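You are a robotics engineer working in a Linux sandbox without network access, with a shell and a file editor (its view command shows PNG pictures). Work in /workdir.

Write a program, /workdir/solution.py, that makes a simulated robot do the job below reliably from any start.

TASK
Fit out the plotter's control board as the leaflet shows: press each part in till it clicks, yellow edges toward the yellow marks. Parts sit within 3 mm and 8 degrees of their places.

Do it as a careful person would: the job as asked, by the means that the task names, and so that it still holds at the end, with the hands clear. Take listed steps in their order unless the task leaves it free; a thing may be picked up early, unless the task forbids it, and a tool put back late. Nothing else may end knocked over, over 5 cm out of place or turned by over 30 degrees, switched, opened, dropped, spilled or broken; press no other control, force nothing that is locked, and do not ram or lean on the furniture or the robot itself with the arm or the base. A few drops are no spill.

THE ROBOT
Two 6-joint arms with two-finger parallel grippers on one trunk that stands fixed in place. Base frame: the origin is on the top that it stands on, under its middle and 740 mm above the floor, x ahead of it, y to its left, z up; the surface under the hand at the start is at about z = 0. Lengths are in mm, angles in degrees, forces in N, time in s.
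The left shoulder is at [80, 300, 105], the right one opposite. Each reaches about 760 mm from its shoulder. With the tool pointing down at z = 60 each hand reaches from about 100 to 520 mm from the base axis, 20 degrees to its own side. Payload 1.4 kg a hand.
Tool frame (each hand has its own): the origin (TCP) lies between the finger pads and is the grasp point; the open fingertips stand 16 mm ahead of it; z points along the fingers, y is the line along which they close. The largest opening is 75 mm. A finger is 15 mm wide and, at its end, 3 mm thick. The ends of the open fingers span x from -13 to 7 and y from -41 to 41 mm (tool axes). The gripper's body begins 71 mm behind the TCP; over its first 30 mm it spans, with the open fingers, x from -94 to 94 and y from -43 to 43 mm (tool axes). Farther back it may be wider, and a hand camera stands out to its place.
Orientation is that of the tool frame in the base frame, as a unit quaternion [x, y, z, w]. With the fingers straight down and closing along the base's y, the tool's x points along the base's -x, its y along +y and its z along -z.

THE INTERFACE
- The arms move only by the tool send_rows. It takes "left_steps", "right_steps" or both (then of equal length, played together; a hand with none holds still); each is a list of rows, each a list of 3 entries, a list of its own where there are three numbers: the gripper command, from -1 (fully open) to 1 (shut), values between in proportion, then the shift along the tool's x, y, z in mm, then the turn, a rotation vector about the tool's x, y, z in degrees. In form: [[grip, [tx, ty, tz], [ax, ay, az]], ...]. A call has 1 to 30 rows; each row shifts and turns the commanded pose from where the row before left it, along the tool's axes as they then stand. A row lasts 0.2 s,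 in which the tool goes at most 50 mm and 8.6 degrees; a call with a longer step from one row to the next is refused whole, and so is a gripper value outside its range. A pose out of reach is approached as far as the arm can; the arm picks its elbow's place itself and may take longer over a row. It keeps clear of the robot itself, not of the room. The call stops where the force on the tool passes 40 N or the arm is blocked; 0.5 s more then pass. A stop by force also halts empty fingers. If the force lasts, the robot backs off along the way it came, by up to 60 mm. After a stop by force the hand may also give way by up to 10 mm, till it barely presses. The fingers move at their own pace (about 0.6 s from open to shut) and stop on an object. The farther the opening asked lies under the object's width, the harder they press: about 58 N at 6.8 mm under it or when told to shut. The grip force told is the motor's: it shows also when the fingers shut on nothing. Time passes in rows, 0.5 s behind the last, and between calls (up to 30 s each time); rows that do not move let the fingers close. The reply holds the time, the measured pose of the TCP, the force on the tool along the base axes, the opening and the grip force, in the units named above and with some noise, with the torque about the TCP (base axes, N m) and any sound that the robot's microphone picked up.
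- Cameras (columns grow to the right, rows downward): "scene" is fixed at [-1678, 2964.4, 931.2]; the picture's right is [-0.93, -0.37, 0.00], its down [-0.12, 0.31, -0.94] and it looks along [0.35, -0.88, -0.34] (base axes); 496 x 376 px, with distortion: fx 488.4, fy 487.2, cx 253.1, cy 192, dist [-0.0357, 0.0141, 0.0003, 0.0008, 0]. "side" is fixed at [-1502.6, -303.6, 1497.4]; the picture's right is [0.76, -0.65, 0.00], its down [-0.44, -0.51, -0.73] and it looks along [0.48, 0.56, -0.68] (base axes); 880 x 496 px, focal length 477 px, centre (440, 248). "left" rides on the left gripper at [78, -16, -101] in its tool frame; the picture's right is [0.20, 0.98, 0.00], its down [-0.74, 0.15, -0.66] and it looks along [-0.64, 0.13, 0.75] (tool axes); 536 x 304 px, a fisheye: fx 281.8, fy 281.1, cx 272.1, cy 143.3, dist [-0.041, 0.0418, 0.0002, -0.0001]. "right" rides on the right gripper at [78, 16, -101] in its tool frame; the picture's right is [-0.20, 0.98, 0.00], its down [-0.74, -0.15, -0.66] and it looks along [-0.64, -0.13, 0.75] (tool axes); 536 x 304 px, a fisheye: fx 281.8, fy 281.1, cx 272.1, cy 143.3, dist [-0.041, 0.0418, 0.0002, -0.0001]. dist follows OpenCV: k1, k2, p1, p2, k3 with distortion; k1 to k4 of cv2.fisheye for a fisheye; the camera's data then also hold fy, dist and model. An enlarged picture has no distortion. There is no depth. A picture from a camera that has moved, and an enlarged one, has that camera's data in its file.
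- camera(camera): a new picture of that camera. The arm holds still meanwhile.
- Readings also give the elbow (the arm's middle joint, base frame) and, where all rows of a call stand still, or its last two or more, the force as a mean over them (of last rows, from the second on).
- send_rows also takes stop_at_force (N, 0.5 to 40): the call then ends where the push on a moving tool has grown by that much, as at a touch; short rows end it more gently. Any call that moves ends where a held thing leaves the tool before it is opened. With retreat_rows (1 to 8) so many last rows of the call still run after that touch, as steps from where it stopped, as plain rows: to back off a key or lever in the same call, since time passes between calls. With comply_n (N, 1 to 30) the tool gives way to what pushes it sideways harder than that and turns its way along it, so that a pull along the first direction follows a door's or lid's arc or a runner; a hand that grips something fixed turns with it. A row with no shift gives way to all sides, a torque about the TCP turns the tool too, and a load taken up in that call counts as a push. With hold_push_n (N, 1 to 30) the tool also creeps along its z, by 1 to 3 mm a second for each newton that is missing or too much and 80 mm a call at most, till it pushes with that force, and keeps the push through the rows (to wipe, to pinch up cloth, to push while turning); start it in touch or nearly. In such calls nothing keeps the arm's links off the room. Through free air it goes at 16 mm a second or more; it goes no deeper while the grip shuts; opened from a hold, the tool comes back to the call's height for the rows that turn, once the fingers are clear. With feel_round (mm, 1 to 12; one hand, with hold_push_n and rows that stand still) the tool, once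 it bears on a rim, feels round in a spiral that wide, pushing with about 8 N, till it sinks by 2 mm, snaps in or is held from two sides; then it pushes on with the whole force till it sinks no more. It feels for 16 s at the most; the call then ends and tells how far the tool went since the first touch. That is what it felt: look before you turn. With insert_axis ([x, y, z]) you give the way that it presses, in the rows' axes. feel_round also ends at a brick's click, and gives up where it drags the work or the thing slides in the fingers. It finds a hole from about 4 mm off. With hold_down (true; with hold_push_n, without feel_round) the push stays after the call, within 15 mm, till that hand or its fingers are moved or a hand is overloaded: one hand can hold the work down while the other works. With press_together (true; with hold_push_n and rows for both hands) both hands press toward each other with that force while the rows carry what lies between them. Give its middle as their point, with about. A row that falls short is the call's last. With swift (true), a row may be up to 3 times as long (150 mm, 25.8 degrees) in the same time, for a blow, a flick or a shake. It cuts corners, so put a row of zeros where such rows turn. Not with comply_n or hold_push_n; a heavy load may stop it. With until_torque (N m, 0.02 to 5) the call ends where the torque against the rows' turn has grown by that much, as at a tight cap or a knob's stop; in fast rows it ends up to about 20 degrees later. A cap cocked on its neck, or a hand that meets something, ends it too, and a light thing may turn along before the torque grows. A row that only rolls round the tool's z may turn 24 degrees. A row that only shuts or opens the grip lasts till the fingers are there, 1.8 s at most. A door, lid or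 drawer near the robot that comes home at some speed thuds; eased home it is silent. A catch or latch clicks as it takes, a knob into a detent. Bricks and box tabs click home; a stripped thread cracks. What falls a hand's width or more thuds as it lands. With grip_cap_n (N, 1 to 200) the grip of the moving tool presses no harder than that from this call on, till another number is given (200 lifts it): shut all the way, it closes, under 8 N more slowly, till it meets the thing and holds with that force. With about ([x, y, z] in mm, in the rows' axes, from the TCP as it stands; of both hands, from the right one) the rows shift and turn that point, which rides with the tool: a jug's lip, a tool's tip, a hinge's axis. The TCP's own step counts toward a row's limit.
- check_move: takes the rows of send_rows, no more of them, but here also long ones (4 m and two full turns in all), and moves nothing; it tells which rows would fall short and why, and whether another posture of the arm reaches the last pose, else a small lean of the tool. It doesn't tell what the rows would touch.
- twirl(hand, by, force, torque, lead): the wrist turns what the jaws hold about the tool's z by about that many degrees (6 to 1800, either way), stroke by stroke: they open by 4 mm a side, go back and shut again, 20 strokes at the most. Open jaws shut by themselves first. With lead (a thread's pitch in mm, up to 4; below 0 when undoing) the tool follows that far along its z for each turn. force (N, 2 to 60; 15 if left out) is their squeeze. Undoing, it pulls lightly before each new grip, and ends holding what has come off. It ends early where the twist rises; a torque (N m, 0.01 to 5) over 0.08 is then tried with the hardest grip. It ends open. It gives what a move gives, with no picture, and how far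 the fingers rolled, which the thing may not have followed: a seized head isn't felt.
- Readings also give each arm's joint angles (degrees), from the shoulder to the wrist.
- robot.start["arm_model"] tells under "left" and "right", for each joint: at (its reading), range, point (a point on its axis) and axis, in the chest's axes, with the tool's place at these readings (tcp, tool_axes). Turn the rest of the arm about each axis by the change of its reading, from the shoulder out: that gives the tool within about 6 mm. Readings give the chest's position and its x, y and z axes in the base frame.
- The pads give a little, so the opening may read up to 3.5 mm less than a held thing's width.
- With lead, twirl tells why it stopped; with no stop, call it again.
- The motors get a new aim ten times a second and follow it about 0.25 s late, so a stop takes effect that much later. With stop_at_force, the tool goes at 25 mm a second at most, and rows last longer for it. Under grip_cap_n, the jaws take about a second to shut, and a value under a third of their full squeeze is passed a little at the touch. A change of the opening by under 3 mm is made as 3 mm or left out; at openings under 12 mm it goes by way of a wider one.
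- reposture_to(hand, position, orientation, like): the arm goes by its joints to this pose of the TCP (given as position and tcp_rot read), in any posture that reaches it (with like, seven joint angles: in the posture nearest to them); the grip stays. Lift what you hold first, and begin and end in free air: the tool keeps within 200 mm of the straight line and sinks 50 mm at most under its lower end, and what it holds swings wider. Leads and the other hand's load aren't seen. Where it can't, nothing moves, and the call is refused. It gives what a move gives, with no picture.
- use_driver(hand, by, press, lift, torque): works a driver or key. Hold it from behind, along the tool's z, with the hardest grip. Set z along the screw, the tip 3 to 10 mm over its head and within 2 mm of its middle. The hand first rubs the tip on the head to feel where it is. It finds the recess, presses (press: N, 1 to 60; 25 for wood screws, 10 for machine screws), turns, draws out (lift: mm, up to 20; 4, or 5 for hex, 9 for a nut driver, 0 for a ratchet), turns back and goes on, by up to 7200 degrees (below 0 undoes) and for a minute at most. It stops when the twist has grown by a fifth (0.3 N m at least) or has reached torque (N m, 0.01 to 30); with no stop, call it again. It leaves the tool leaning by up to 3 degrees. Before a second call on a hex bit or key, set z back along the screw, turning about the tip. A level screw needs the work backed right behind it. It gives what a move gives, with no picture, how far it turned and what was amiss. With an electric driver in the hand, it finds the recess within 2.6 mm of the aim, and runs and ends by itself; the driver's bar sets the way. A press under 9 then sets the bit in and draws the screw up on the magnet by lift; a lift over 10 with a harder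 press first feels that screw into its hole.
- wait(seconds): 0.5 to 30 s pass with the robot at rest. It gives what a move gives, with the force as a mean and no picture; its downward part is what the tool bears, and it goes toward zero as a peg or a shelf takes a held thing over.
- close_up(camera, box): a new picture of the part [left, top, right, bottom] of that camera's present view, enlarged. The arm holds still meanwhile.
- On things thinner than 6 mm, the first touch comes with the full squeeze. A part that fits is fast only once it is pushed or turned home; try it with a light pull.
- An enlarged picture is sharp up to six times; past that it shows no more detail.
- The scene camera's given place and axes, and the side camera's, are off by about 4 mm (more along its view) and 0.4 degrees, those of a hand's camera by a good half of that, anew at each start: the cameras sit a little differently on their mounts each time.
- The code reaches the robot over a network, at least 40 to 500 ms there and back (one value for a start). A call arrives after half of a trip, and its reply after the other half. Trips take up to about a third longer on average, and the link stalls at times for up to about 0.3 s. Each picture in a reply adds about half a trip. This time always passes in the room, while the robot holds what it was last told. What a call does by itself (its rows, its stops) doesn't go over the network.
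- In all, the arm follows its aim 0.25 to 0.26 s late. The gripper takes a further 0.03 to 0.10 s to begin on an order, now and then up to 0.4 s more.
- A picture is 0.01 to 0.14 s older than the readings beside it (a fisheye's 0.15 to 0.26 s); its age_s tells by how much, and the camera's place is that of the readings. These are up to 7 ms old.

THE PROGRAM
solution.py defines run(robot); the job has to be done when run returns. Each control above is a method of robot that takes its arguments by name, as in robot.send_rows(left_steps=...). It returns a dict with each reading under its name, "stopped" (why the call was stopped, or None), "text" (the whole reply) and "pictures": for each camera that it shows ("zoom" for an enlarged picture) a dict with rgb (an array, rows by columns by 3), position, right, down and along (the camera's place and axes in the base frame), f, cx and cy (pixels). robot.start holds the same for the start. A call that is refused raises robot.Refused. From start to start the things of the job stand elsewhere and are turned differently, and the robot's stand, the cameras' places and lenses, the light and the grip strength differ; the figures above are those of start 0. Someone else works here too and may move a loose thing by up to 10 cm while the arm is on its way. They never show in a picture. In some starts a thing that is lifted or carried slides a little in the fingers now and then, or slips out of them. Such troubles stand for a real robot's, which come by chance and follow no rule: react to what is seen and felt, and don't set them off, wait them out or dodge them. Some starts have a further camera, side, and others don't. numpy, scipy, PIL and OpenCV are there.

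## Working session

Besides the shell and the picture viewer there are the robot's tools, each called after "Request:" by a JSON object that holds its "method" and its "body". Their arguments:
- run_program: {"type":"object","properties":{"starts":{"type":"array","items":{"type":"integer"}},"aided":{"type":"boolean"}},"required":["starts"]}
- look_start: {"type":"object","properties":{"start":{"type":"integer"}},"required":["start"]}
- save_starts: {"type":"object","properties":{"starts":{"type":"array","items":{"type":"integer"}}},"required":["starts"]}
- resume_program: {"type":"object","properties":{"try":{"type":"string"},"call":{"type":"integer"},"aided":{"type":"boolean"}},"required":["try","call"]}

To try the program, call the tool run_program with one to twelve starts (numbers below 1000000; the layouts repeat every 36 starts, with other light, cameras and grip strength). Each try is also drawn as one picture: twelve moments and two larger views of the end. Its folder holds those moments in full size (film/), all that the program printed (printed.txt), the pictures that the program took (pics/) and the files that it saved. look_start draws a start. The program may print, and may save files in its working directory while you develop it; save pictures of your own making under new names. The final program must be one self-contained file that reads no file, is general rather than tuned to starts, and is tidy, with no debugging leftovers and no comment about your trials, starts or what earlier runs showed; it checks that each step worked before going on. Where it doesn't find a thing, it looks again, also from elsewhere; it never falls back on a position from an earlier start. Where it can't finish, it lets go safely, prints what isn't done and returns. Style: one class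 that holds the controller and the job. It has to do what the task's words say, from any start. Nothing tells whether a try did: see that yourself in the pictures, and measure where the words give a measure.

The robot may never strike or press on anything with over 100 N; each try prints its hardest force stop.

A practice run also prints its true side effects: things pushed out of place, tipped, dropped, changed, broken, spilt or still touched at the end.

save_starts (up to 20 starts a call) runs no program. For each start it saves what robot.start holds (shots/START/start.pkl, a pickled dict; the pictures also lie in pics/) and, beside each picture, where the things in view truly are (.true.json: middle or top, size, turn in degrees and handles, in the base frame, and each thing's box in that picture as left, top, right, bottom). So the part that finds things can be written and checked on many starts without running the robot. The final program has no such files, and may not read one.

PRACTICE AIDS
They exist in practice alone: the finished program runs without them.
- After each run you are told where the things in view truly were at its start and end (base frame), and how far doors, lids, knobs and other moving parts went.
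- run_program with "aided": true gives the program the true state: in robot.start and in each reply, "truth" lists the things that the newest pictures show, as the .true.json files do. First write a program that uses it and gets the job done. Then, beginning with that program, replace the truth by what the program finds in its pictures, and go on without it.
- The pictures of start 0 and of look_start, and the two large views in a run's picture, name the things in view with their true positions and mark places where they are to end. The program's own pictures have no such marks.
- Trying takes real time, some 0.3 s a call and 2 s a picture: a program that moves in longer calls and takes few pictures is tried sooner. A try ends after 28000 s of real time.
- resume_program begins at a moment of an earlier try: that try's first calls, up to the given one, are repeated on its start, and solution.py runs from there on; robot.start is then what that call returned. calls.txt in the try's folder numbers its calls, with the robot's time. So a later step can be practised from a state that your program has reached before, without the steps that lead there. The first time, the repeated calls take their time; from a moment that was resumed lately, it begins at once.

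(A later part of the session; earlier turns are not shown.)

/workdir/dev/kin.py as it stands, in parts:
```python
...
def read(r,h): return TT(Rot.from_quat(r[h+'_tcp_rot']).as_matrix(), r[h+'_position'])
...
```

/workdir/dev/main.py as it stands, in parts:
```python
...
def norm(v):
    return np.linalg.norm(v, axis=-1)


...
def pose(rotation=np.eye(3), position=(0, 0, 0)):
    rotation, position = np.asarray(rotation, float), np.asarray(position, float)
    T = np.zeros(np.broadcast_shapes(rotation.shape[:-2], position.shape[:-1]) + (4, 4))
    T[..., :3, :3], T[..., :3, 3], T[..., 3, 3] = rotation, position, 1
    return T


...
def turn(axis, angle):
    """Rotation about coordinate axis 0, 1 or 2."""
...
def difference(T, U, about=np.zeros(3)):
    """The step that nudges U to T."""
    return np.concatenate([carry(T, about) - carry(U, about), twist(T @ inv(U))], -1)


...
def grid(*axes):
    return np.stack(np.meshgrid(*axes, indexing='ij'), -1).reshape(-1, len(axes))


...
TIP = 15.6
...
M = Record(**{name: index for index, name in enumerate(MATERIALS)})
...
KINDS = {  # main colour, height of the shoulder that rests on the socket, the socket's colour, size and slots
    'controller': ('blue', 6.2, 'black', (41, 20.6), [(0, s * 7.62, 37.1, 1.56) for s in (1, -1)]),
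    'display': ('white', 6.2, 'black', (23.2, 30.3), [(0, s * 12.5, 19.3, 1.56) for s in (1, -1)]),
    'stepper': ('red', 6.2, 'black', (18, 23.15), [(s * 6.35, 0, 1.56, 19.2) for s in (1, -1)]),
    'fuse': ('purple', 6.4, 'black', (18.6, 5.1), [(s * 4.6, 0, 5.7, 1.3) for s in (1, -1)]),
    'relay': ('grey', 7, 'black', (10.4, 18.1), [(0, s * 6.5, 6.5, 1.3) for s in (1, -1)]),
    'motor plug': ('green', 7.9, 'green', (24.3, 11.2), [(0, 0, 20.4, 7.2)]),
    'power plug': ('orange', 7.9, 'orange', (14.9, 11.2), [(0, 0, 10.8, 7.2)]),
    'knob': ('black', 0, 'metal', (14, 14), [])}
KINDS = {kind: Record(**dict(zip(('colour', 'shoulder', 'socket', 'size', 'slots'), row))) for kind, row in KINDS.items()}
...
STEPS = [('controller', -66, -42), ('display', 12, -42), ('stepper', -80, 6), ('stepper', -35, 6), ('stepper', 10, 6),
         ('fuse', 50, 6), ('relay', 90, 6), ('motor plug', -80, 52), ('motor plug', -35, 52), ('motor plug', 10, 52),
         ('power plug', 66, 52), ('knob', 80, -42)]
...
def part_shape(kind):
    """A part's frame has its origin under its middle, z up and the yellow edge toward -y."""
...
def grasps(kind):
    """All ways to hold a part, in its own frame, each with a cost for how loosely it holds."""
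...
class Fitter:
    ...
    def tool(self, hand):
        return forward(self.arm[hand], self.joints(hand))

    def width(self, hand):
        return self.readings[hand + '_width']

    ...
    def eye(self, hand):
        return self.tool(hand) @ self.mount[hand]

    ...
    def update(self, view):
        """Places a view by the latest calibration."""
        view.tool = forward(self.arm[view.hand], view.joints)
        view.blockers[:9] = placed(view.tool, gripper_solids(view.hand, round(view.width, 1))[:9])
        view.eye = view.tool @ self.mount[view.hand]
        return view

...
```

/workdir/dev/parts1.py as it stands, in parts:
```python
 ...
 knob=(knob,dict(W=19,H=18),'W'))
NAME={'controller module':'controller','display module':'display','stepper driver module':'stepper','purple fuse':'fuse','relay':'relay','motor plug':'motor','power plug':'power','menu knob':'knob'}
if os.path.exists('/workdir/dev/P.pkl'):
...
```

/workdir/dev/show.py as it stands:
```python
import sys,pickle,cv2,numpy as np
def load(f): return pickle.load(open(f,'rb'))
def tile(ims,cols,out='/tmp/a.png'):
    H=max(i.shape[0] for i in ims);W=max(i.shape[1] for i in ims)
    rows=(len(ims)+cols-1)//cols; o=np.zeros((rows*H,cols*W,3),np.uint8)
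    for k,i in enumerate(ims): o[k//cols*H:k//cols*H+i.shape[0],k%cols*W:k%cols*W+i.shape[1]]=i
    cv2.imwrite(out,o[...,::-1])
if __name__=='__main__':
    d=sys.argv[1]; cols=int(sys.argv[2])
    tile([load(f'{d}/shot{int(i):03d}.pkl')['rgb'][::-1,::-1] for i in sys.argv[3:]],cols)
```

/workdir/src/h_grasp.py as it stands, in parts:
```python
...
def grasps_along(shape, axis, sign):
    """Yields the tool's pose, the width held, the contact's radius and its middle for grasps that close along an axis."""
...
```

```bash
cd /workdir; cat src/g_search.py src/h_grasp.py; cat src/build.py
```

```text
# ---------------------------------------------------------------- recognising parts

CELLS = 26
PLAY = 4


def colours_of(shape):
    return [material for material in np.unique(shape.material) if material < M.metal]


def window(centre, cell, count):
    """Points of a square grid round a point of the camera's frame, at right angles to the line of sight."""
    steps = (np.arange(count) - count / 2 + .5) * cell
    return carry(facing(centre), np.stack([*np.meshgrid(steps, steps), np.full((count, count), norm(centre))], -1))


@lru_cache(None)
def templates(kind):
    """The part's colours and edge directions as they show from all round."""
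    shape = part_shape(kind)
    cell, poses, rows = shape.radius / 11.5, [], []
    rays = window(220 * Z, cell / 2, 2 * CELLS).reshape(-1, 3)
    for direction in directions(220):
        T = inv(facing(direction)) @ shift(-shape.centre)
        eye = carry(inv(T), -220 * Z)
        label = shape.material[cast(shape, eye, rays @ T[:3, :3])[1]].reshape(CELLS, 2, CELLS, 2)
        layers = [(label == colour).mean((1, 3)) * (3 if colour == M.yellow else 1) / 250 for colour in colours_of(shape)]
        lines = outline(shape, eye)
        points, out = carry(T, lines.point), lines.out @ T[:3, :3].T
        at = (points[:, 1::-1] * 220 / (220 + points[:, 2:]) / cell + CELLS / 2).astype(int).clip(0, CELLS - 1)
        weight = np.where(lines.inner == lines.outer, .4, 1)
        for wave in (np.cos, np.sin):
            layers.append(np.zeros((CELLS, CELLS)))
            np.add.at(layers[-1], tuple(at.T), 2.5 * weight / weight.sum() * wave(2 * np.arctan2(out[:, 1], out[:, 0])))
        poses.append(T)
        rows.append(np.ravel(layers))
    return poses, np.array(rows, 'f4')


def likely_poses(kind, view, point, keep):
    """Rough poses in which a part near the point would look most like the view."""
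    shape, (poses, rows) = part_shape(kind), templates(kind)
    centre, cell, count = carry(inv(view.eye), point), shape.radius / 11.5, 50
    uv = pixels(view.lens, window(centre, cell / 4, 4 * count))
    seen = in_sight(view, uv)
    image = sample(contrast(view, 1.), uv)
    dx, dy = cv2.Sobel(image, -1, 1, 0) / 8, cv2.Sobel(image, -1, 0, 1) / 8
    energy = (dx * dx + dy * dy).sum(2) + .04
    layers = [cv2.GaussianBlur(sample(evidence(view, colour), uv) * seen, (0, 0), 1) for colour in colours_of(shape)]
    layers += [cv2.GaussianBlur(wave.sum(2) / energy * seen, (0, 0), 2) for wave in (dx * dx - dy * dy, 2 * dx * dy)]
    layers = np.stack([cv2.resize(layer, (count, count), interpolation=cv2.INTER_AREA) for layer in layers], -1)
    square, found = window(Z, 1, CELLS + 2 * PLAY)[..., :2], []
    for angle in range(0, 360, 10):
        turned = sample(layers, square @ turn(2, -angle)[:2, :2] + count / 2 - .5)
        turned[..., -2:] = turned[..., -2:] @ turn(2, 2 * angle)[:2, :2]
        patches = np.lib.stride_tricks.sliding_window_view(turned, (CELLS, CELLS), (0, 1))
        score = patches.reshape((2 * PLAY + 1) ** 2, -1) @ rows.T
        for k in np.argsort(-score.max(0))[:12]:
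            y, x = (np.array(divmod(score[:, k].argmax(), 2 * PLAY + 1)) - PLAY) * cell
            found.append((score[:, k].max(), turn(2, angle) @ shift(x, y, norm(centre)) @ poses[k]))
    best = []
    for _, T in sorted(found, key=lambda entry: -entry[0]):
        if len(best) < keep and all(np.trace(T[:3, :3].T @ U[:3, :3]) < 2.8 for U in best):
            best.append(T)
    return [view.eye @ facing(centre) @ T for T in best]


def agreement(shape, T, view, count=64):
    """How well the view's colours suit a pose: the mean evidence where the shape is coloured, that for
    its yellow edge in square millimetres, and the share of it that shows."""
    points = carry(view.eye, window(carry(inv(view.eye) @ T, shape.centre), 2 * shape.radius / count, count)).reshape(-1, 3)
    eye = carry(inv(T), view.eye[:3, 3])
    rays = carry(inv(T), points) - eye
    depth, index, _ = cast(shape, eye, rays)
    label = shape.material[index]
    points, label = carry(T, eye + depth[label < M.metal, None] * rays[label < M.metal]), label[label < M.metal]
    seen = shows(view, points)
    uv, label = project(view, points[seen])[None], label[seen]
    if len(label) < 30:
        return Record(colour=0., yellow=0., share=0.)
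    values = np.choose(label, [sample(evidence(view, m), uv)[0] if m in label else 0 for m in range(M.metal)])
    return Record(colour=values.mean(), share=seen.mean(),
                  yellow=values[label == M.yellow].sum() * (2 * shape.radius / count) ** 2)


def rate(shape, found, view):
    """Adds to a fitted pose how well it suits the view as a whole."""
    vars(found).update(vars(agreement(shape, found.T, view)))
    found.score = found.fit + .4 * found.colour + .06 * np.tanh(found.yellow / 15)
    return found


def recognise(kind, view, point, keep=6):
    """The best pose for a part of this kind near the point."""
    shape = part_shape(kind)

    def fitted(T):
        return rate(shape, refine(shape, [view], belief(T, 8, 20)), view)

    best = max(map(fitted, likely_poses(kind, view, point, keep)), key=lambda found: found.score)
    return max(best, fitted(best.T @ turn(2, 180)), key=lambda found: found.score)
# ---------------------------------------------------------------- ways to hold a part

def grasps_along(shape, axis, sign):
    """Yields the tool's pose, the width held, the contact's radius and its middle for grasps that close along an axis."""
    across = [axis - 2, axis - 1]
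    low, high = shape.low[:, across], shape.high[:, across]
    cells = grid(*(np.arange(a + .4, b, 1.) for a, b in zip(low.min(0), high.max(0))))
    covers = ((cells[:, None] > low) & (cells[:, None] < high)).all(2)
    cells, covers = cells[covers.any(1)], covers[covers.any(1)]
    sturdy = covers & ((shape.high - shape.low).min(1) > 1)
    tops, bottoms = (np.array([np.where(blocks, end, -99).max(1) for blocks in (covers, sturdy)], 'f4')
                     for end in (shape.high[:, axis], -shape.low[:, axis]))
    for angle in np.radians(np.arange(0, 360, 15)):
        y, z = sign * np.eye(3)[axis], np.array([np.cos(angle), np.sin(angle)]) @ np.eye(3)[across]
        R = np.array([np.cross(y, z), y, z]).T
        flat = (cells @ R[across][:, ::2]).astype('f4')
        places = grid(np.arange(flat[:, 0].min() - 1, flat[:, 0].max() + 6, 2.),
                      np.arange(flat[:, 1].min() - TIP + 3.5, flat[:, 1].max() - 8, 1.5)).astype('f4')
        px, pz = np.moveaxis(flat - places[:, None], -1, 0)
        inset = np.minimum(np.minimum(6.8 - px, TIP - pz), (px + 5 + .8 * (TIP - pz)) * .78)
        top, bottom = (np.where(inset > -1.3, ends[0], -99).max(1, keepdims=True) for ends in (tops, bottoms))
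        touch = ((inset > 1) & (pz > -6) & (tops[1] > top - .8) & (bottoms[1] > bottom - .8)).astype('f4')
        area = touch.sum(1)
        middle = touch @ cells / np.maximum(area, 1)[:, None]
        radius = np.sqrt(np.abs(touch @ (cells ** 2).sum(1) / np.maximum(area, 1) - (middle ** 2).sum(1)))
        for k in np.nonzero((area >= 12) & (radius > 2.2))[0]:
            centre = np.eye(3)[axis] * (top[k, 0] - bottom[k, 0]) / 2
            yield (pose(R, centre + R[:, ::2] @ places[k]), top[k, 0] + bottom[k, 0],
                   radius[k] * min(1, area[k] / 40) ** .3, centre + middle[k] @ np.eye(3)[across])


@lru_cache(None)
def grasps(kind):
    """All ways to hold a part, in its own frame, each with a cost for how loosely it holds."""
    shape = part_shape(kind)
    rows = [row for axis in range(3) for sign in (1, -1) for row in grasps_along(shape, axis, sign)]
    tool, width, radius, contact = map(np.array, zip(*rows))
    cost = 8 * np.maximum(4.2 - radius, 0) ** 2 + .03 * ((contact - shape.centre) ** 2).sum(1)
    if kind == 'knob':
        cost += 10
        keep = (np.abs(tool[:, 2, 1]) > .5) | (norm(contact[:, :2]) < 1.5)
        tool, width, contact, cost = (np.concatenate([a[keep]] * 6) for a in (tool, width, contact, cost))
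        tool = turn(2, np.repeat(np.arange(0, 360, 30)[:6], keep.sum())) @ tool
    return Record(tool=tool, width=width.astype(float), contact=contact, cost=cost)


def hand_points(hand, tools, widths):
    """Points on the fingers and the gripper's body for several poses and openings."""
    points = np.r_[finger_points(0), body_points(hand)]
    sides = np.r_[np.repeat([.5, -.5], len(finger_points(0)) // 2), np.zeros(len(body_points(hand)))]
    return carry(tools, points + np.multiply.outer(widths, sides)[..., None] * Y)


def near(solids, point, distance):
    return solids[(solids @ np.r_[point, 1]).max(1) < distance]


def room(hand, tools, widths, solids):
    """The least gap between the hand and the solids; its broad parts are to keep farther off than its fingertips."""
    points = hand_points(hand, tools, widths)
    reserve = np.clip(.1 * (4 - hand_points(hand, np.eye(4), 0)[:, 2]), 0, 8)
    tips, middle = reserve < 2.1, tools[:, :3, 3].mean(0)
    gaps = np.concatenate([gap(points[:, tips], near(solids, middle, 75)), gap(points[:, ~tips], near(solids, middle, 210))], 1)
    return np.minimum(gaps - np.r_[reserve[tips], reserve[~tips]], (points[..., 2] - reserve + 1).min(1, keepdims=True)).min(1)
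import glob,sys
src=''.join(open(f).read().rstrip('\n')+'\n\n\n' for f in sorted(glob.glob('/workdir/src/[a-z]_*.py'))).rstrip('\n')+'\n'
src=src.replace('\n\n\n    # ---','\n\n    # ---')
src=src.replace('#LOOKS\n',open('/workdir/src/looks.txt').read())
open('/workdir/dev/main.py','w').write(src)
if len(sys.argv)>1: open('/workdir/solution.py','w').write(src)
```

```bash
cd /workdir; cat src/m_arm.py src/n_look.py; cat dev/harness.py dev/dv.py; cat solution.py
```

```text
# ---------------------------------------------------------------- the controller and the job

class Setback(Exception):
    """A step did not come off."""


NOMINAL = {hand: arm_model(hand) for hand in SIDE}
USUAL_ERRORS = np.array([0, 0, -1, 0, 0, 0, .05, .2, .35, 0, 0, -2, 0, 0])
ERROR_SPREAD = np.array([1.5, 1.5, 2.5, 3, 3, 3.5, .05, .2, .5, 6, 5, 3, .6, .7])
DEADBAND = np.array([.2, .45, .35, .28, .35, .3])
FIXED = np.array([cuboid((-40, -35, 0), (35, 35, 900))]
                 + [cuboid((0, y - 50, 0), (110, y + 50, 150)) for y in (300, -300)]
                 + [cuboid((15, y - 105, 0), (105, y + 105, 22)) for y in (300, -300)])
PARKED = np.array([5., -30, 105, 75, 90, 0])
LOOKOUT = np.array([45., -5, 105, 70, 90, 0])


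class Fitter:
    def __init__(self, robot):
        self.robot, self.readings, pictures = robot, robot.start, robot.start['pictures']
        self.random = np.random.default_rng(0)
        self.arm = {hand: arm_model(hand, USUAL_ERRORS) for hand in SIDE}
        self.command = {hand: self.joints(hand) for hand in SIDE}
        self.doubt = {hand: 1. for hand in SIDE}
        self.grip = {hand: -1. for hand in SIDE}
        self.lens = {hand: lens_of(pictures[hand]) for hand in SIDE}
        self.given_mount = {hand: inv(forward(NOMINAL[hand], self.joints(hand))) @ camera_pose(pictures[hand]) for hand in SIDE}
        self.mount = dict(self.given_mount)
        self.gain = {hand: BENCH / bench_colour([pictures[hand]['rgb']]) for hand in SIDE}
        self.sightings, self.board, self.holders, self.parts = [], None, {}, []
        self.leaflet = placed(shift(440, 0, 0) @ turn(1, 20), cuboid((0, -700, -100), (300, 700, 400)))

    # ------------------------------------------------------------ the arms

    def joints(self, hand):
        rotation = Rotation.from_quat(self.readings[hand + '_tcp_rot']).as_matrix()
        return backward(NOMINAL[hand], pose(rotation, self.readings[hand + '_position']))

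    def tool(self, hand):
        return forward(self.arm[hand], self.joints(hand))

    def width(self, hand):
        return self.readings[hand + '_width']

    def send(self, hand, stops, speed=45., **options):
        """Plays joint commands from stop to stop, in rows no longer than speed. Returns why they were stopped, or None."""
        commands = [row for a, b in zip([self.command[hand], *stops], stops) for row in paced(NOMINAL[hand], a, b, speed)]
        for first in range(0, len(commands), 30):
            part = np.array(commands[first:first + 30])
            tools = forward(NOMINAL[hand], np.r_[[self.command[hand]], part])
            rows = [[self.grip[hand], step[:3, 3].tolist(), twist(step).tolist()] for step in inv(tools[:-1]) @ tools[1:]]
            self.readings = self.robot.send_rows(**{hand + '_steps': rows}, **options)
            self.command[hand] = part[-1]
            if self.readings['stopped']:
                self.command[hand], self.doubt[hand] = self.joints(hand), 1.
                return self.readings['stopped']
        return None

    def follow(self, hand, stops, speed=45., **options):
        """Goes through the given joint angles, with the command ahead by what friction takes."""
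        ways = np.clip(np.diff([self.joints(hand), *stops], axis=0) / .15, -1, 1)
        stops = list(stops + ways * DEADBAND)
        if self.send(hand, stops + stops[-1:], speed, **options):
            raise Setback('the arm was stopped on its way')
        return ways[-1]

    def settle(self, hand, goal, tolerance=.4, tries=4):
        """Creeps up on joint angles till the fingertips are within the tolerance."""
        stuck = np.zeros(6)
        for _ in range(tries):
            before = self.joints(hand)
            error = difference(forward(self.arm[hand], goal), self.tool(hand), 10 * Z)
            if norm(error[:3]) < tolerance and norm(error[3:]) < 1.2 * tolerance:
                return
            way = np.sign(goal - before) * (np.abs(goal - before) > tolerance * np.array([.06, .06, .06, .12, .15, .3]))
            lead = np.maximum(way * (self.command[hand] - before), .7 * DEADBAND) + stuck
            self.send(hand, [np.where(way, goal + way * lead, self.command[hand])] * 2)
            stuck = .25 * DEADBAND * (np.abs(self.joints(hand) - before) < .02) * np.abs(way)

    def glide(self, hand, T, speed=12., tolerance=None):
        """Takes the tool along a straight line to a pose nearby."""
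        start = self.tool(hand)
        step = difference(T, start)
        shares = np.linspace(0, 1, int(norm(step[:3]) / speed) + 2)[1:]
        stops = backward(self.arm[hand], np.array([nudge(start, share * step, np.zeros(3)) for share in shares]))
        if slack(self.arm[hand], stops).min() < -1:
            raise Setback('the pose is out of reach')
        self.follow(hand, stops)
        if tolerance:
            self.settle(hand, stops[-1], tolerance)

    def set_width(self, hand, width, **options):
        self.grip[hand] = float(np.clip(1 - 2 * width / OPEN, -1, 1))
        self.send(hand, [self.command[hand]], **options)

    def arm_solids(self, hand, joints=None):
        upper, fore, wrist, tool = links(self.arm[hand], self.joints(hand) if joints is None else joints)
        return np.r_[placed(tool, gripper_solids(hand, round(self.width(hand), 1))),
                     [placed(upper, cuboid((-35, -45, 0), (35, 45, 300))), placed(fore, cuboid((0, -40, 0), (275, 40, 95))),
                      placed(wrist, cuboid((-35, -45, -40), (110, 45, 45)))]]

    def clearance(self, hand, joints, solids, floor=0.):
        """The least gap between the arm and the solids or a level floor, for each set of joint angles."""
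        points = carry(forward(self.arm[hand], joints), np.r_[finger_points(round(self.width(hand)))[::7], body_points(hand)])
        limbs = arm_points(self.arm[hand], joints)
        own = norm(points[..., None, :] - limbs[..., None, :6, :]).min((-1, -2)) - 45
        return np.min([gap(points, solids).min(-1), points[..., 2].min(-1) - floor, own,
                       gap(limbs[..., 4:, :], solids).min(-1) - 40], 0)

    def bench(self):
        """How far the bench top goes to the right and to the left; the board is at its middle."""
        return np.array([-410, 410]) if self.board is None else self.board[1, 3] + np.array([-650, 650])

    def furniture(self):
        beyond = [cuboid((-900, y, -900), (2000, y + 900, 2000)) for y in self.bench() + (-915, 15)]
        return np.r_[FIXED, beyond, [self.leaflet]]

    def surroundings(self, hand):
        return np.r_[self.furniture(), self.arm_solids(OTHER[hand])]

    def route(self, hand, goal):
        """Joint angles to pass through on a free way to the goal."""
        start, solids, arm = self.joints(hand), self.surroundings(hand), self.arm[hand]
        ends = self.clearance(hand, np.array([start, goal]), solids, 55)

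        def free(a, b):
            way = np.linspace(a, b, int(np.abs(b - a).max() / 2.5) + 3)
            tcp = forward(arm, np.r_[way, [start, goal]])[:, :3, 3]
            wanted = np.minimum(15, (ends - 2 + .2 * norm(tcp[:-2, None] - tcp[-2:])).min(1))
            return (self.clearance(hand, way, solids, 55) > wanted).all()

        if free(start, goal):
            return [goal]
        trees = [[start]], [[goal]]
        for count in range(600):
            near_end, far_end = trees[count % 2], trees[1 - count % 2]
            spread = self.random.uniform(2, 10 + count / 4)
            point = (start + self.random.uniform(-.1, 1.1) * (goal - start) if count % 3 else near_end[0][0])
            point = point + spread * (self.random.normal(size=6) - (0, .7, 0, 0, 0, 0))
            if slack(arm, point) > 2:
                near_way, far_way = (min(tree, key=lambda way: norm(way[-1] - point)) for tree in (near_end, far_end))
                if free(near_way[-1], point):
                    near_end.append(near_way + [point])
                    if free(point, far_way[-1]):
                        way = (near_way + [point] + far_way[::-1])[::1 if count % 2 == 0 else -1]
                        for k in range(len(way) - 2, 0, -1):
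                            if free(way[k - 1], way[k + 1]):
                                del way[k]
                        return way[1:]
        raise Setback('there is no free way for the arm')

    def travel(self, hand, goal):
        """Moves through free air to the given joint angles, and learns there where the command truly stands."""
        way = self.follow(hand, self.route(hand, goal))
        self.command[hand] += self.doubt[hand] * (self.joints(hand) + way * DEADBAND - self.command[hand])
        self.doubt[hand] = max(.2, self.doubt[hand] / 2)

    def effort(self, hand, joints):
        """Roughly the seconds that it takes to go to these joint angles."""
        return np.abs(joints - self.joints(hand)).max(-1) / 35
    # ------------------------------------------------------------ the cameras

    def eye(self, hand):
        return self.tool(hand) @ self.mount[hand]

    def picture(self, hand, target=None, radius=0.):
        """The hand camera's whole view, or a close-up of a ball round the target."""
        if target is None:
            picture = self.robot.camera(camera=hand)['pictures'][hand]
        else:
            point = carry(inv(self.eye(hand)), target)
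            half = np.clip(self.lens[hand].focal[0] * radius / norm(point), 36, HEIGHT / 2)
            middle = np.clip(pixels(self.lens[hand], point), half, self.lens[hand].size - half)
            picture = self.robot.close_up(camera=hand, box=np.r_[middle - half, middle + half].tolist())['pictures']['zoom']
        view = Record(hand=hand, rgb=picture['rgb'], lens=lens_of(picture), width=self.width(hand), gain=self.gain[hand],
                      joints=backward(NOMINAL[hand], camera_pose(picture) @ inv(self.given_mount[hand])), cache={},
                      blockers=np.r_[gripper_solids(hand, 0)[:9], self.arm_solids(OTHER[hand]), FIXED[:3]])
        return self.update(view)

    def update(self, view):
        """Places a view by the latest calibration."""
        view.tool = forward(self.arm[view.hand], view.joints)
        view.blockers[:9] = placed(view.tool, gripper_solids(view.hand, round(view.width, 1))[:9])
        view.eye = view.tool @ self.mount[view.hand]
        return view

    def vantages(self, hand, target, distance, count=1500, heights=(35, 80)):
        """Free joint angles at which the camera has the target well before its fingers."""
        height = self.random.uniform(*heights, count)
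        bearing, roll = self.random.uniform(0, 360, (2, count))
        eyes = shift(target) @ turn(2, bearing) @ turn(1, 90 + height) @ shift(0, 0, -distance) @ turn(2, roll) @ turn(0, -14)
        joints = backward(self.arm[hand], eyes @ inv(self.mount[hand]))
        joints = joints[slack(self.arm[hand], joints) > 4][:300]
        return joints[self.clearance(hand, joints, self.surroundings(hand), 45) > 12]

    # ------------------------------------------------------------ calibration

    def calibrate_mount(self, hand):
        """Finds where the camera sits on the hand from the look of the open fingers."""
        self.set_width(hand, OPEN)
        view = self.picture(hand, carry(self.tool(hand), 5 * Z), 56)
        fingers = finger_outline(view.width, self.mount[hand][:3, 3])
        fit = max((refine(fingers, [view], belief(view.tool, 3, .15), view.tool @ shift(.75 * a, b, .65 * a), (10, 8, 5, 3, 2, 2))
                   for a in (-3, -1, 1, 3) for b in (-3, -1, 1, 3)), key=lambda found: found.fit)
        if fit.fit > .55:
            self.mount[hand] = inv(fit.T) @ view.eye
        return fit.fit > .55

    def note_board(self, view, board):
        """Takes a sight of the board into the arms' errors and the board's place."""
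        self.sightings.append((view.hand, view.joints, inv(view.eye) @ board))
        seen = {hand: [s for s in self.sightings if s[0] == hand] for hand in SIDE}

        def misfit(x):
            errors = []
            for hand, own in zip(SIDE, x[2:].reshape(2, -1)):
                errors.append((own - USUAL_ERRORS) / ERROR_SPREAD)
                if seen[hand]:
                    _, joints, boards = map(np.array, zip(*seen[hand]))
                    boards = forward(arm_model(hand, own), joints) @ self.mount[hand] @ boards
                    errors.append((difference(boards, shift(*x[:2], BOARD_TOP) @ turn(2, -90)) / np.repeat([1, .22], 3)).ravel())
            return np.concatenate(errors)

        guess = np.r_[(board if self.board is None else self.board)[:2, 3], self.arm['left'].errors, self.arm['right'].errors]
        x = least_squares(misfit, guess, loss='soft_l1', f_scale=2, max_nfev=15, x_scale='jac').x
        self.board = shift(*x[:2], BOARD_TOP) @ turn(2, -90)
        self.arm = {hand: arm_model(hand, own) for hand, own in zip(SIDE, x[2:].reshape(2, -1))}
        self.update(view)

    def sight_board(self, view, spreads):
        """Looks for the board in a view, and learns from it if it shows well."""
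        shape = board_shape()
        guess = shift(300, 0, BOARD_TOP) @ turn(2, -90) if self.board is None else self.board
        for _ in range(3):
            start = swarm(*top_tints(shape, M.pcb), [view], guess, spreads, self.random, size=2000, rounds=8)[0]
            found = refine(shape, [view], belief(start, 30, 10), reaches=(8, 6, 4, 3, 2, 2))
            if found.fit > .58 and found.count > 600:
                self.note_board(view, found.T)
                return True
        return False

    def calibrate(self):
        for hand in SIDE:
            mounted = self.calibrate_mount(hand)
            self.travel(hand, PARKED)
            if not mounted:
                self.calibrate_mount(hand)
        for hand in SIDE:
            for heading in (0, -20, 20, -35):
                self.travel(hand, LOOKOUT + (heading, 0, 0, 0, 0, 0))
                if self.sight_board(self.picture(hand), (50, 150, 10, 2, 2, 6) if self.board is None else (25, 25, 12, 3, 3, 4)):
                    break
            else:
                raise Setback('the board is not to be seen')
            for distance in (270, 210, 300, 200, 260, 240, 280):
                earlier = np.array([joints for by, joints, _ in self.sightings if by == hand])
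                options = self.vantages(hand, self.board[:3, 3], distance)
                if len(earlier) < 5 and len(options):
                    novelty = norm((options[:, None] - earlier) * (1, 1, 1, 1, 1, .4)).min(1)
                    self.travel(hand, options[np.argmax(novelty - 8 * self.effort(hand, options))])
                    self.sight_board(self.picture(hand, self.board[:3, 3], 150), (6, 6, 5, 1, 1, 1))
            self.travel(hand, PARKED)
import os,sys,pickle,time
os.environ['OMP_NUM_THREADS']='1'
from main import *
import main
cv2.setNumThreads(1)
np.set_printoptions(suppress=True,precision=2,linewidth=170)
class Tap:
    def __init__(s,robot,dev): s.robot=robot; s.dev=dev; s.start=robot.start; s.Refused=robot.Refused; s.calls=0; s.f=open('moves.pkl','wb')
    def __getattr__(s,name):
        def call(**k):
            r=getattr(s.robot,name)(**k); s.calls+=1
            for t in r.get('truth') or []: s.dev.see(t)
            if name not in('camera','close_up'):
                pickle.dump((s.calls,name,k,{a:b for a,b in r.items() if a not in('pictures',)},{h:c.copy() for h,c in s.dev.command.items()}),s.f); s.f.flush()
            return r
        return call
class Dev(Fitter):
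    def see(s,t):
        s.things=[u for u in s.things if not(u['name']==t['name'] and norm(np.subtract(u['centre'],t['centre']))<4)]+[t]
    n=0; tag=''
    def __init__(s,robot):
        s.logf=open('log.txt','w'); s.t0=time.time(); s.truth={}
        s.things=list(robot.start.get('truth') or []); super().__init__(Tap(robot,s))
        pickle.dump({k:v for k,v in robot.start.items()},open('start.pkl','wb'))
    def log(s,*a):
        print(f"[{s.readings['time']:.0f}/{time.time()-s.t0:.0f}/{time.process_time():.0f} c{s.robot.calls} v{s.n}]",*a,file=s.logf,flush=True)
    def picture(s,hand,target=None,radius=0.):
        v=super().picture(hand,target,radius); v.n=s.n; v.tag=s.tag; v.target=target; v.offset=s.offset[hand].copy(); v.mount=s.mount[hand].copy(); v.given=s.given_mount[hand]; v.thing=getattr(s,'thing',None); v.command=s.command[hand].copy(); v.call=s.robot.calls
        pickle.dump(v,open(f'view{s.n:03d}.pkl','wb')); s.n+=1
        return v
    def sight_board(s,view,spreads):
        old={h:o.copy() for h,o in s.offset.items()}; t=view.tool.copy(); ok=super().sight_board(view,spreads)
        if ok: s.log('board',view.hand,s.board[:2,3],'%.2f'%twist(s.board)[2],'off',s.offset[view.hand],'resid',difference(s.board@s.sightings[-1][2]@inv(s.mount[view.hand]),view.tool))
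        else: s.log('board not seen',view.hand)
        return ok
import os
os.environ['OMP_NUM_THREADS']='1'
import sys,time,glob,pickle,json
from main import *
from show import tile,load
cv2.setNumThreads(1)
np.set_printoptions(suppress=True,precision=2,linewidth=170)
def views(d,gain=True):
    V=[load(f) for f in sorted(glob.glob(f'/workdir/runs/{d}/view*.pkl'))]
    for h in SIDE:
        if V and not hasattr(V[0],'gain'): g=BENCH/bench_colour([v.rgb for v in V if v.hand==h])
        else: continue
        for v in V:
            if v.hand==h: v.gain_=g
    for v in V:
        if hasattr(v,'gain_'): v.gain=v.gain_
    return V
def draw(v,items,scale=1.,label=None,r=1.):
    im=cv2.resize(v.rgb,None,fx=scale,fy=scale,interpolation=cv2.INTER_CUBIC if scale>=1 else cv2.INTER_AREA)
    for sh,T in items:
        o=seen_outline(sh,T,v)
        for u in (project(v,carry(T,o.point))+.5)*scale-.5: cv2.circle(im,tuple((u*16).astype(int).tolist()),int(16*r),(255,0,255),-1,cv2.LINE_AA,4)
    im=np.ascontiguousarray(im[::-1,::-1])
    if label is not None: cv2.putText(im,str(label),(3,16),0,.5,(255,255,0),1,cv2.LINE_AA)
    return im
def views16(d):
    V=views(d)
    for v in V:
        v.eye=shift(0,0,6)@v.eye; v.tool=shift(0,0,6)@v.tool; v.blockers=placed(shift(0,0,6),v.blockers)
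    return V
D16=[os.path.basename(os.path.dirname(f)) for f in sorted(glob.glob('/workdir/runs/016_*/final.pkl'))]
import sys; sys.path.insert(0,'/workdir/dev')
from harness import *
def run(robot):
    f=Dev(robot); f.tag='calib'; f.calibrate(); B=board_shape(); out=[]; rng=f.random
    def rec(h,kind,prev):
        v=f.picture(h,f.board[:3,3],140)
        start=swarm(*top_tints(B,M.pcb),[v],f.board,(5,5,4,.7,.7,.7),rng,size=1000,rounds=5)[0]
        r=refine(B,[v],belief(start,30,10),reaches=(8,6,4,3,2,2))
        out.append(dict(h=h,kind=kind,read=v.reading,cmd=f.command[h].copy(),prev=prev,eye=inv(r.T)@v.eye,fit=r.fit,count=r.count,F=f.readings[h+'_force'],Tq=f.readings[h+'_ft_torque']))
    for h in SIDE:
        for i in range(12):
            o=f.vantages(h,f.board[:3,3],rng.uniform(200,380),heights=(30,80))
            if not len(o): continue
            prev=f.reading(h)
            try: f.travel(h,o[rng.integers(len(o))])
            except Setback: continue
            rec(h,'move',prev); c=f.command[h].copy(); d=rng.choice([-2.5,2.5],6)
            for s in (1,-1):
                f.send(h,[c+s*d/2,c+s*d,c+s*d]); prev=f.reading(h); f.send(h,[c+s*d/2,c,c]); rec(h,'back',prev)
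            f.send(h,[c+a*(-1)**k*np.array([1,1,-1,1,1,1]) for k,a in enumerate(np.linspace(1.3,0,7)) for _ in (0,1)]); rec(h,'dither',f.reading(h))
        f.travel(h,PARKED)
    pickle.dump((out,f.mount,f.board),open('cal.pkl','wb'))
```

```bash
cd /workdir
cat > dev/harness.py <<'E'
import os,sys,pickle,time
os.environ['OMP_NUM_THREADS']='1'
from main import *
import main
cv2.setNumThreads(1)
np.set_printoptions(suppress=True,precision=2,linewidth=200)
NAMES={'controller module':'controller','display module':'display','stepper driver module':'stepper','purple fuse':'fuse','relay':'relay','motor plug':'motor plug','power plug':'power plug','menu knob':'knob'}
class Tap:
    def __init__(s,robot,dev): s.robot=robot; s.dev=dev; s.start=robot.start; s.Refused=robot.Refused; s.calls=0; s.f=open('moves.pkl','wb')
    def __getattr__(s,name):
        def call(**k):
            r=getattr(s.robot,name)(**k); s.calls+=1
            for t in r.get('truth') or []: s.dev.see(t)
            s.dev.last_truth=r.get('truth') or s.dev.last_truth
            if name not in('camera','close_up'):
                pickle.dump((s.calls,name,k,{a:b for a,b in r.items() if a not in('pictures',)},{h:c.copy() for h,c in s.dev.command.items()}),s.f); s.f.flush()
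                if r.get('stopped') or r.get('sound') or r.get('sounds'): s.dev.log('  >>',r.get('stopped'),r.get('sound'),r.get('sounds'))
            return r
        return call
class Dev(Fitter):
    def see(s,t):
        s.things=[u for u in s.things if not(u['name']==t['name'] and norm(np.subtract(u['centre'],t['centre']))<4)]+[t]
    n=0; tag=''; last_truth=[]
    def __init__(s,robot):
        s.logf=open('log.txt','w'); s.t0=time.time(); s.truth={}
        s.things=list(robot.start.get('truth') or []); super().__init__(Tap(robot,s))
        pickle.dump({k:v for k,v in robot.start.items()},open('start.pkl','wb'))
    def log(s,*a):
        print(f"[{s.readings['time']:.0f}/{time.time()-s.t0:.0f}/{time.process_time():.0f} c{s.robot.calls} v{s.n}]",*a,file=s.logf,flush=True)
    def picture(s,hand,target=None,radius=0.):
        v=super().picture(hand,target,radius); v.n=s.n; v.tag=s.tag; v.target=target; v.mount=s.mount[hand].copy(); v.call=s.robot.calls; v.truth=s.last_truth
        pickle.dump(v,open(f'view{s.n:03d}.pkl','wb')); s.n+=1
        return v
    def note_board(s,view,board):
        super().note_board(view,board)
        s.log('board',view.hand,s.board[:2,3],'resid',difference(view.eye@s.sightings[-1][2],s.board))
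    def save(s,name):
        pickle.dump({k:v for k,v in vars(s).items() if k not in('robot','logf','readings')},open(name,'wb'))
    def load(s,name):
        vars(s).update(pickle.load(open(name,'rb')))
E
python3 src/build.py; ls shots | head -30; python3 - <<'E'
import json,glob
for s in (0,1,3,4,5,8):
    fs=glob.glob(f'/workdir/shots/{s}/pics/*.true.json')
    seen={}
    for f in fs:
        d=json.load(open(f))
        for t in (d if isinstance(d,list) else d.get('things',[])):
            seen[(t['name'],tuple(round(x) for x in t['centre']))]=t
    print(s)
    for k,t in sorted(seen.items()):
        if 'module' in k[0] or 'relay' in k[0] or 'board' in k[0]: print('  ',k,t.get('yaw'),t.get('tilt'))
E
```

```text
0
1
10
11
12
13
14
15
16
17
18
19
2
3
4
5
6
7
8
9
0
   ('controller module', (492, 237, 9)) 74.0 0
   ('display module', (405, 40, 19)) -113.0 0
   ('relay', (482, -123, 8)) 90.0 90
   ('stepper driver module', (389, 356, 12)) -61.0 96
   ('stepper driver module', (440, 201, 13)) 96.0 180
1
   ('controller module', (377, -157, 20)) 37.0 0
   ('display module', (581, -356, 8)) -18.0 0
   ('relay', (164, -177, 8)) -11.0 90
   ('stepper driver module', (335, 318, 13)) 119.0 180
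   ('stepper driver module', (453, -13, 13)) 110.0 180
3
   ('controller module', (293, 189, 9)) 95.0 0
   ('display module', (349, -134, 8)) -106.0 0
   ('relay', (398, -153, 8)) 11.0 90
   ('stepper driver module', (344, 160, 11)) 89.0 116
   ('stepper driver module', (437, 378, 13)) 147.0 180
4
   ('relay', (508, 182, 8)) 128.0 90
   ('stepper driver module', (232, 411, 12)) -67.0 96
   ('stepper driver module', (406, 450, 13)) 31.0 180
   ('stepper driver module', (505, 343, 13)) 175.0 180
5
   ('controller module', (395, 66, 19)) 166.0 2
   ('display module', (188, -157, 8)) 156.0 0
   ('relay', (426, -236, 8)) -165.0 90
   ('stepper driver module', (454, -83, 13)) 42.0 180
   ('stepper driver module', (488, -67, 13)) -80.0 180
8
   ('controller module', (399, 101, 9)) 105.0 180
   ('display module', (454, -125, 8)) -50.0 0
   ('relay', (386, -164, 8)) 19.0 90
   ('stepper driver module', (334, 441, 13)) 123.0 180
   ('stepper driver module', (415, 229, 13)) -40.0 180
   ('stepper driver module', (419, -43, 13)) 76.0 180
```

View /workdir/start0/pics/000_side.png

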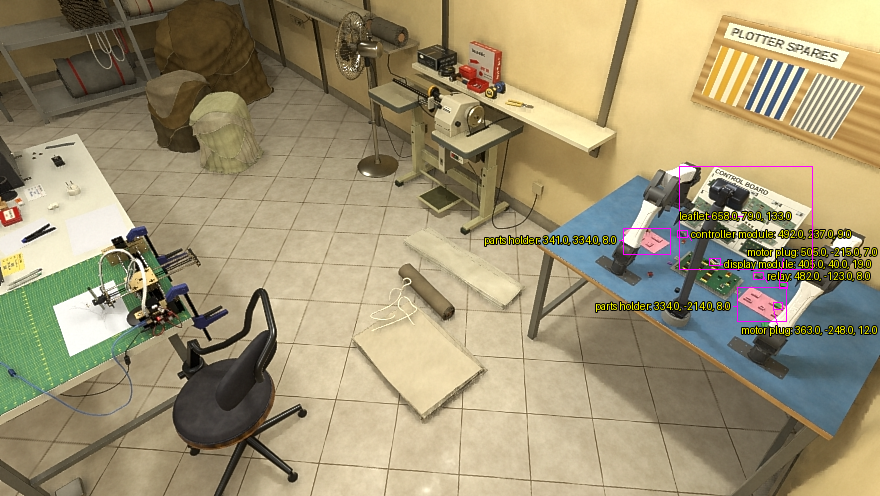

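```bash
cd /workdir; ls runs/018_start3 | head -30; cat runs/018_start3/calls.txt | head -5; sed -n 1,60p runs/018_start3/printed.txt | cut -c1-250
```

```text
cal.pkl
calls.txt
film
film.png
log.txt
moves.pkl
pics
printed.txt
solution.py
start.pkl
view000.pkl
view001.pkl
view002.pkl
view003.pkl
view004.pkl
view005.pkl
view006.pkl
view007.pkl
view008.pkl
view009.pkl
view010.pkl
view011.pkl
view012.pkl
view013.pkl
view014.pkl
view015.pkl
view016.pkl
view017.pkl
view018.pkl
view019.pkl
1 0.8 s send_rows
2 1.0 s close_up
3 3.0 s send_rows
4 3.9 s send_rows
5 4.0 s close_up
```

```bash
cd /workdir; cat > /tmp/t.py <<'E'
import sys; sys.path.insert(0,'/workdir/dev')
from dv import *
from collections import Counter
for k in KINDS:
    t=time.time(); g=grasps(k)
    ax=np.abs(g.tool[:,:3,1]).argmax(1)
    print(k,len(g.cost),'%.1fs'%(time.time()-t))
    for key in sorted(set(zip(ax.tolist(),g.width.round(1).tolist()))):
        m=(ax==key[0])&(g.width.round(1)==key[1]); print('   ',key,m.sum(),'min %.1f'%g.cost[m].min(),'n<6',(g.cost[m]<6).sum(),'n<12',(g.cost[m]<12).sum())
E
python3 /tmp/t.py
```

```text
controller 16468 1.2s
    (0, 19.8) 40 min 14.1 n<6 0 n<12 0
    (0, 43.3) 2907 min 0.1 n<6 1368 n<12 1731
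    (1, 11.5) 138 min 2.0 n<6 29 n<12 49
    (1, 18.0) 264 min 0.2 n<6 47 n<12 52
    (1, 18.5) 13112 min 0.0 n<6 8741 n<12 10068
    (2, 1.6) 1 min 53.3 n<6 0 n<12 0
    (2, 4.7) 4 min 36.4 n<6 0 n<12 0
    (2, 5.8) 2 min 15.3 n<6 0 n<12 0
display 16100 1.5s
    (0, 35.7) 218 min 1.3 n<6 65 n<12 95
    (0, 38.0) 5746 min 0.0 n<6 3414 n<12 3990
    (1, 19.9) 220 min 1.7 n<6 38 n<12 63
    (1, 29.0) 32 min 0.1 n<6 12 n<12 18
    (1, 29.4) 7994 min 0.0 n<6 4744 n<12 5874
    (2, 8.0) 1890 min 3.3 n<6 156 n<12 1064
stepper 13642 0.5s
    (0, 10.6) 1547 min 1.0 n<6 734 n<12 994
    (0, 15.3) 6882 min 0.3 n<6 4223 n<12 4921
    (1, 12.2) 668 min 3.3 n<6 110 n<12 270
    (1, 17.8) 34 min 30.7 n<6 0 n<12 0
    (1, 20.3) 4511 min 0.4 n<6 2095 n<12 2490
fuse 12114 0.3s
    (0, 18.4) 193 min 17.5 n<6 0 n<12 0
    (0, 18.7) 2698 min 2.0 n<6 1433 n<12 1837
    (1, 3.9) 1346 min 0.0 n<6 660 n<12 806
    (1, 5.3) 7877 min 0.0 n<6 6483 n<12 6994
relay 31406 1.1s
    (0, 15.6) 17478 min 0.0 n<6 14252 n<12 15408
    (1, 22.1) 3559 min 0.0 n<6 2468 n<12 2803
    (1, 22.3) 9886 min 0.0 n<6 8462 n<12 8967
    (2, 25.0) 153 min 2.5 n<6 5 n<12 21
    (2, 25.2) 330 min 1.4 n<6 87 n<12 149
motor plug 28564 0.9s
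    (0, 19.6) 37 min 30.1 n<6 0 n<12 0
    (0, 22.0) 8043 min 0.0 n<6 6101 n<12 6736
    (1, 6.5) 450 min 2.7 n<6 162 n<12 216
    (1, 12.7) 142 min 0.3 n<6 46 n<12 53
    (1, 13.0) 1923 min 0.0 n<6 1062 n<12 1305
    (1, 13.1) 10981 min 0.0 n<6 9336 n<12 9937
    (2, 23.7) 186 min 0.1 n<6 60 n<12 84
    (2, 23.8) 6802 min 0.0 n<6 4469 n<12 5216
power plug 20357 0.6s
    (0, 10.1) 37 min 30.1 n<6 0 n<12 0
    (0, 12.4) 8043 min 0.0 n<6 6101 n<12 6736
    (1, 6.5) 224 min 8.3 n<6 0 n<12 35
    (1, 12.7) 82 min 8.0 n<6 0 n<12 12
    (1, 13.0) 1287 min 0.0 n<6 584 n<12 797
    (1, 13.1) 6948 min 0.0 n<6 5723 n<12 6150
    (2, 23.7) 91 min 13.4 n<6 0 n<12 0
    (2, 23.8) 3645 min 5.9 n<6 1154 n<12 2232
knob 100560 1.0s
    (0, 19.0) 15492 min 10.0 n<6 0 n<12 14856
    (1, 19.0) 15492 min 10.0 n<6 0 n<12 14856
    (2, 17.5) 69576 min 10.0 n<6 0 n<12 50592
```

```bash
cd /workdir; python3 - <<'E'
s=open('src/h_grasp.py').read()
a=s.index("def grasps_along"); b=s.index("def hand_points")
new='''def grasps_along(shape, axis):
    """Yields the tool's pose, the width held and a cost for how loosely, for grasps that close along an axis."""
    across = [axis - 2, axis - 1]
    low, high = shape.low[:, across], shape.high[:, across]
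    cells = grid(*(np.arange(a + .4, b, 1.) for a, b in zip(low.min(0), high.max(0))))
    covers = ((cells[:, None] > low) & (cells[:, None] < high)).all(2)
    cells, covers = cells[covers.any(1)], covers[covers.any(1)]
    sturdy = covers & ((shape.high - shape.low).min(1) > 1) & (shape.material[:-1] != M.pins)
    tops, bottoms = (np.array([np.where(blocks, end, -99).max(1) for blocks in (covers, sturdy)], 'f4')
                     for end in (shape.high[:, axis], -shape.low[:, axis]))
    for sign, angle in itertools.product((1, -1), np.radians(np.arange(0, 360, 15))):
        y, z = sign * np.eye(3)[axis], np.array([np.cos(angle), np.sin(angle)]) @ np.eye(3)[across]
        R = np.array([np.cross(y, z), y, z]).T
        flat, centre = (cells @ R[across][:, ::2]).astype('f4'), shape.centre @ R
        places = grid(centre[0] + np.arange(-15, 14, 3.),
                      np.arange(flat[:, 1].min() - TIP + 3.5, flat[:, 1].max() - 8, 1.5)).astype('f4')
        px, pz = np.moveaxis(flat - places[:, None], -1, 0)
        inset = np.minimum(np.minimum(6.8 - px, TIP - pz), (px + 5 + .8 * (TIP - pz)) * .78)
        top, bottom = (np.where(inset > -1.3, ends[0], -99).max(1) for ends in (tops, bottoms))
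        touch = (inset > 1) & (pz > -6) & (tops[1] > top[:, None] - .8) & (bottoms[1] > bottom[:, None] - .8)
        area = touch.sum(1) + 1e-6
        middle = touch @ cells / area[:, None]
        radius = np.sqrt(np.abs(touch @ (cells ** 2).sum(1) / area - (middle ** 2).sum(1))) * np.minimum(area / 40, 1) ** .3
        cost = (8 * np.maximum(4.2 - radius, 0) ** 2 + .02 * norm(middle - shape.centre[across]) ** 2
                + .15 * ((touch * px).sum(1) / area) ** 2 + 60 / area)
        for width in np.unique(top + bottom):
            good = np.nonzero((cost < 16) & (top + bottom == width))[0]
            for k in good[places[good, 1] < places[good, 1].min(initial=99) + 8]:
                yield pose(R, np.eye(3)[axis] * (top[k] - bottom[k]) / 2 + R[:, ::2] @ places[k]), float(width), cost[k]


@lru_cache(None)
def grasps(kind):
    """The ways to hold a part, in its own frame."""
    rows = [row for axis in range(1 if kind == 'knob' else 3) for row in grasps_along(part_shape(kind), axis)]
    if kind == 'knob':
        rows = [(turn(2, angle) @ tool, width, cost + tool[1, 3] ** 2)
                for tool, width, cost in rows if abs(tool[1, 3] + 9 * tool[1, 2]) < 2 for angle in range(0, 180, 30)]
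    return Record(**dict(zip(('tool', 'width', 'cost'), map(np.array, zip(*rows)))))


'''
open('src/h_grasp.py','w').write(s[:a]+new+s[b:])
E
python3 src/build.py; python3 /tmp/t.py
```

```text
controller 2314 0.6s
    (0, 19.8) 14 min 12.9 n<6 0 n<12 0
    (0, 43.3) 844 min 3.5 n<6 299 n<12 679
    (1, 11.5) 33 min 4.7 n<6 8 n<12 24
    (1, 18.5) 1423 min 1.2 n<6 837 n<12 1239
display 2980 0.7s
    (0, 35.7) 66 min 2.6 n<6 23 n<12 55
    (0, 38.0) 1152 min 2.6 n<6 507 n<12 924
    (1, 19.9) 43 min 6.5 n<6 0 n<12 32
    (1, 29.0) 12 min 4.8 n<6 10 n<12 10
    (1, 29.4) 1219 min 3.5 n<6 378 n<12 984
    (2, 8.0) 488 min 3.5 n<6 227 n<12 436
stepper 2734 0.3s
    (0, 10.6) 419 min 1.3 n<6 213 n<12 355
    (0, 15.3) 1232 min 1.3 n<6 775 n<12 1094
    (1, 12.2) 145 min 4.0 n<6 8 n<12 109
    (1, 20.3) 938 min 2.4 n<6 550 n<12 808
fuse 2663 0.1s
    (0, 18.7) 929 min 3.5 n<6 446 n<12 758
    (1, 3.9) 346 min 0.8 n<6 184 n<12 297
    (1, 5.3) 1388 min 0.5 n<6 916 n<12 1261
relay 4164 0.4s
    (0, 15.6) 1795 min 0.9 n<6 1139 n<12 1629
    (1, 22.1) 802 min 0.6 n<6 512 n<12 726
    (1, 22.3) 1458 min 0.3 n<6 1047 n<12 1362
    (2, 25.0) 18 min 5.1 n<6 2 n<12 13
    (2, 25.2) 91 min 2.9 n<6 18 n<12 75
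motor plug 4847 0.3s
    (0, 22.0) 1386 min 0.5 n<6 834 n<12 1221
    (1, 6.5) 113 min 2.5 n<6 34 n<12 104
    (1, 12.7) 21 min 7.6 n<6 0 n<12 13
    (1, 13.0) 464 min 0.6 n<6 259 n<12 394
    (1, 13.1) 1526 min 0.4 n<6 1108 n<12 1422
    (2, 23.7) 40 min 3.8 n<6 9 n<12 28
    (2, 23.8) 1297 min 0.6 n<6 779 n<12 1133
power plug 4001 0.2s
    (0, 12.4) 1386 min 0.5 n<6 834 n<12 1221
    (1, 6.5) 23 min 8.5 n<6 0 n<12 14
    (1, 13.0) 343 min 0.5 n<6 123 n<12 261
    (1, 13.1) 1371 min 0.5 n<6 938 n<12 1264
    (2, 23.8) 878 min 6.9 n<6 0 n<12 623
knob 1440 0.1s
    (0, 19.0) 720 min 1.1 n<6 144 n<12 177
    (1, 19.0) 720 min 1.1 n<6 144 n<12 177
```

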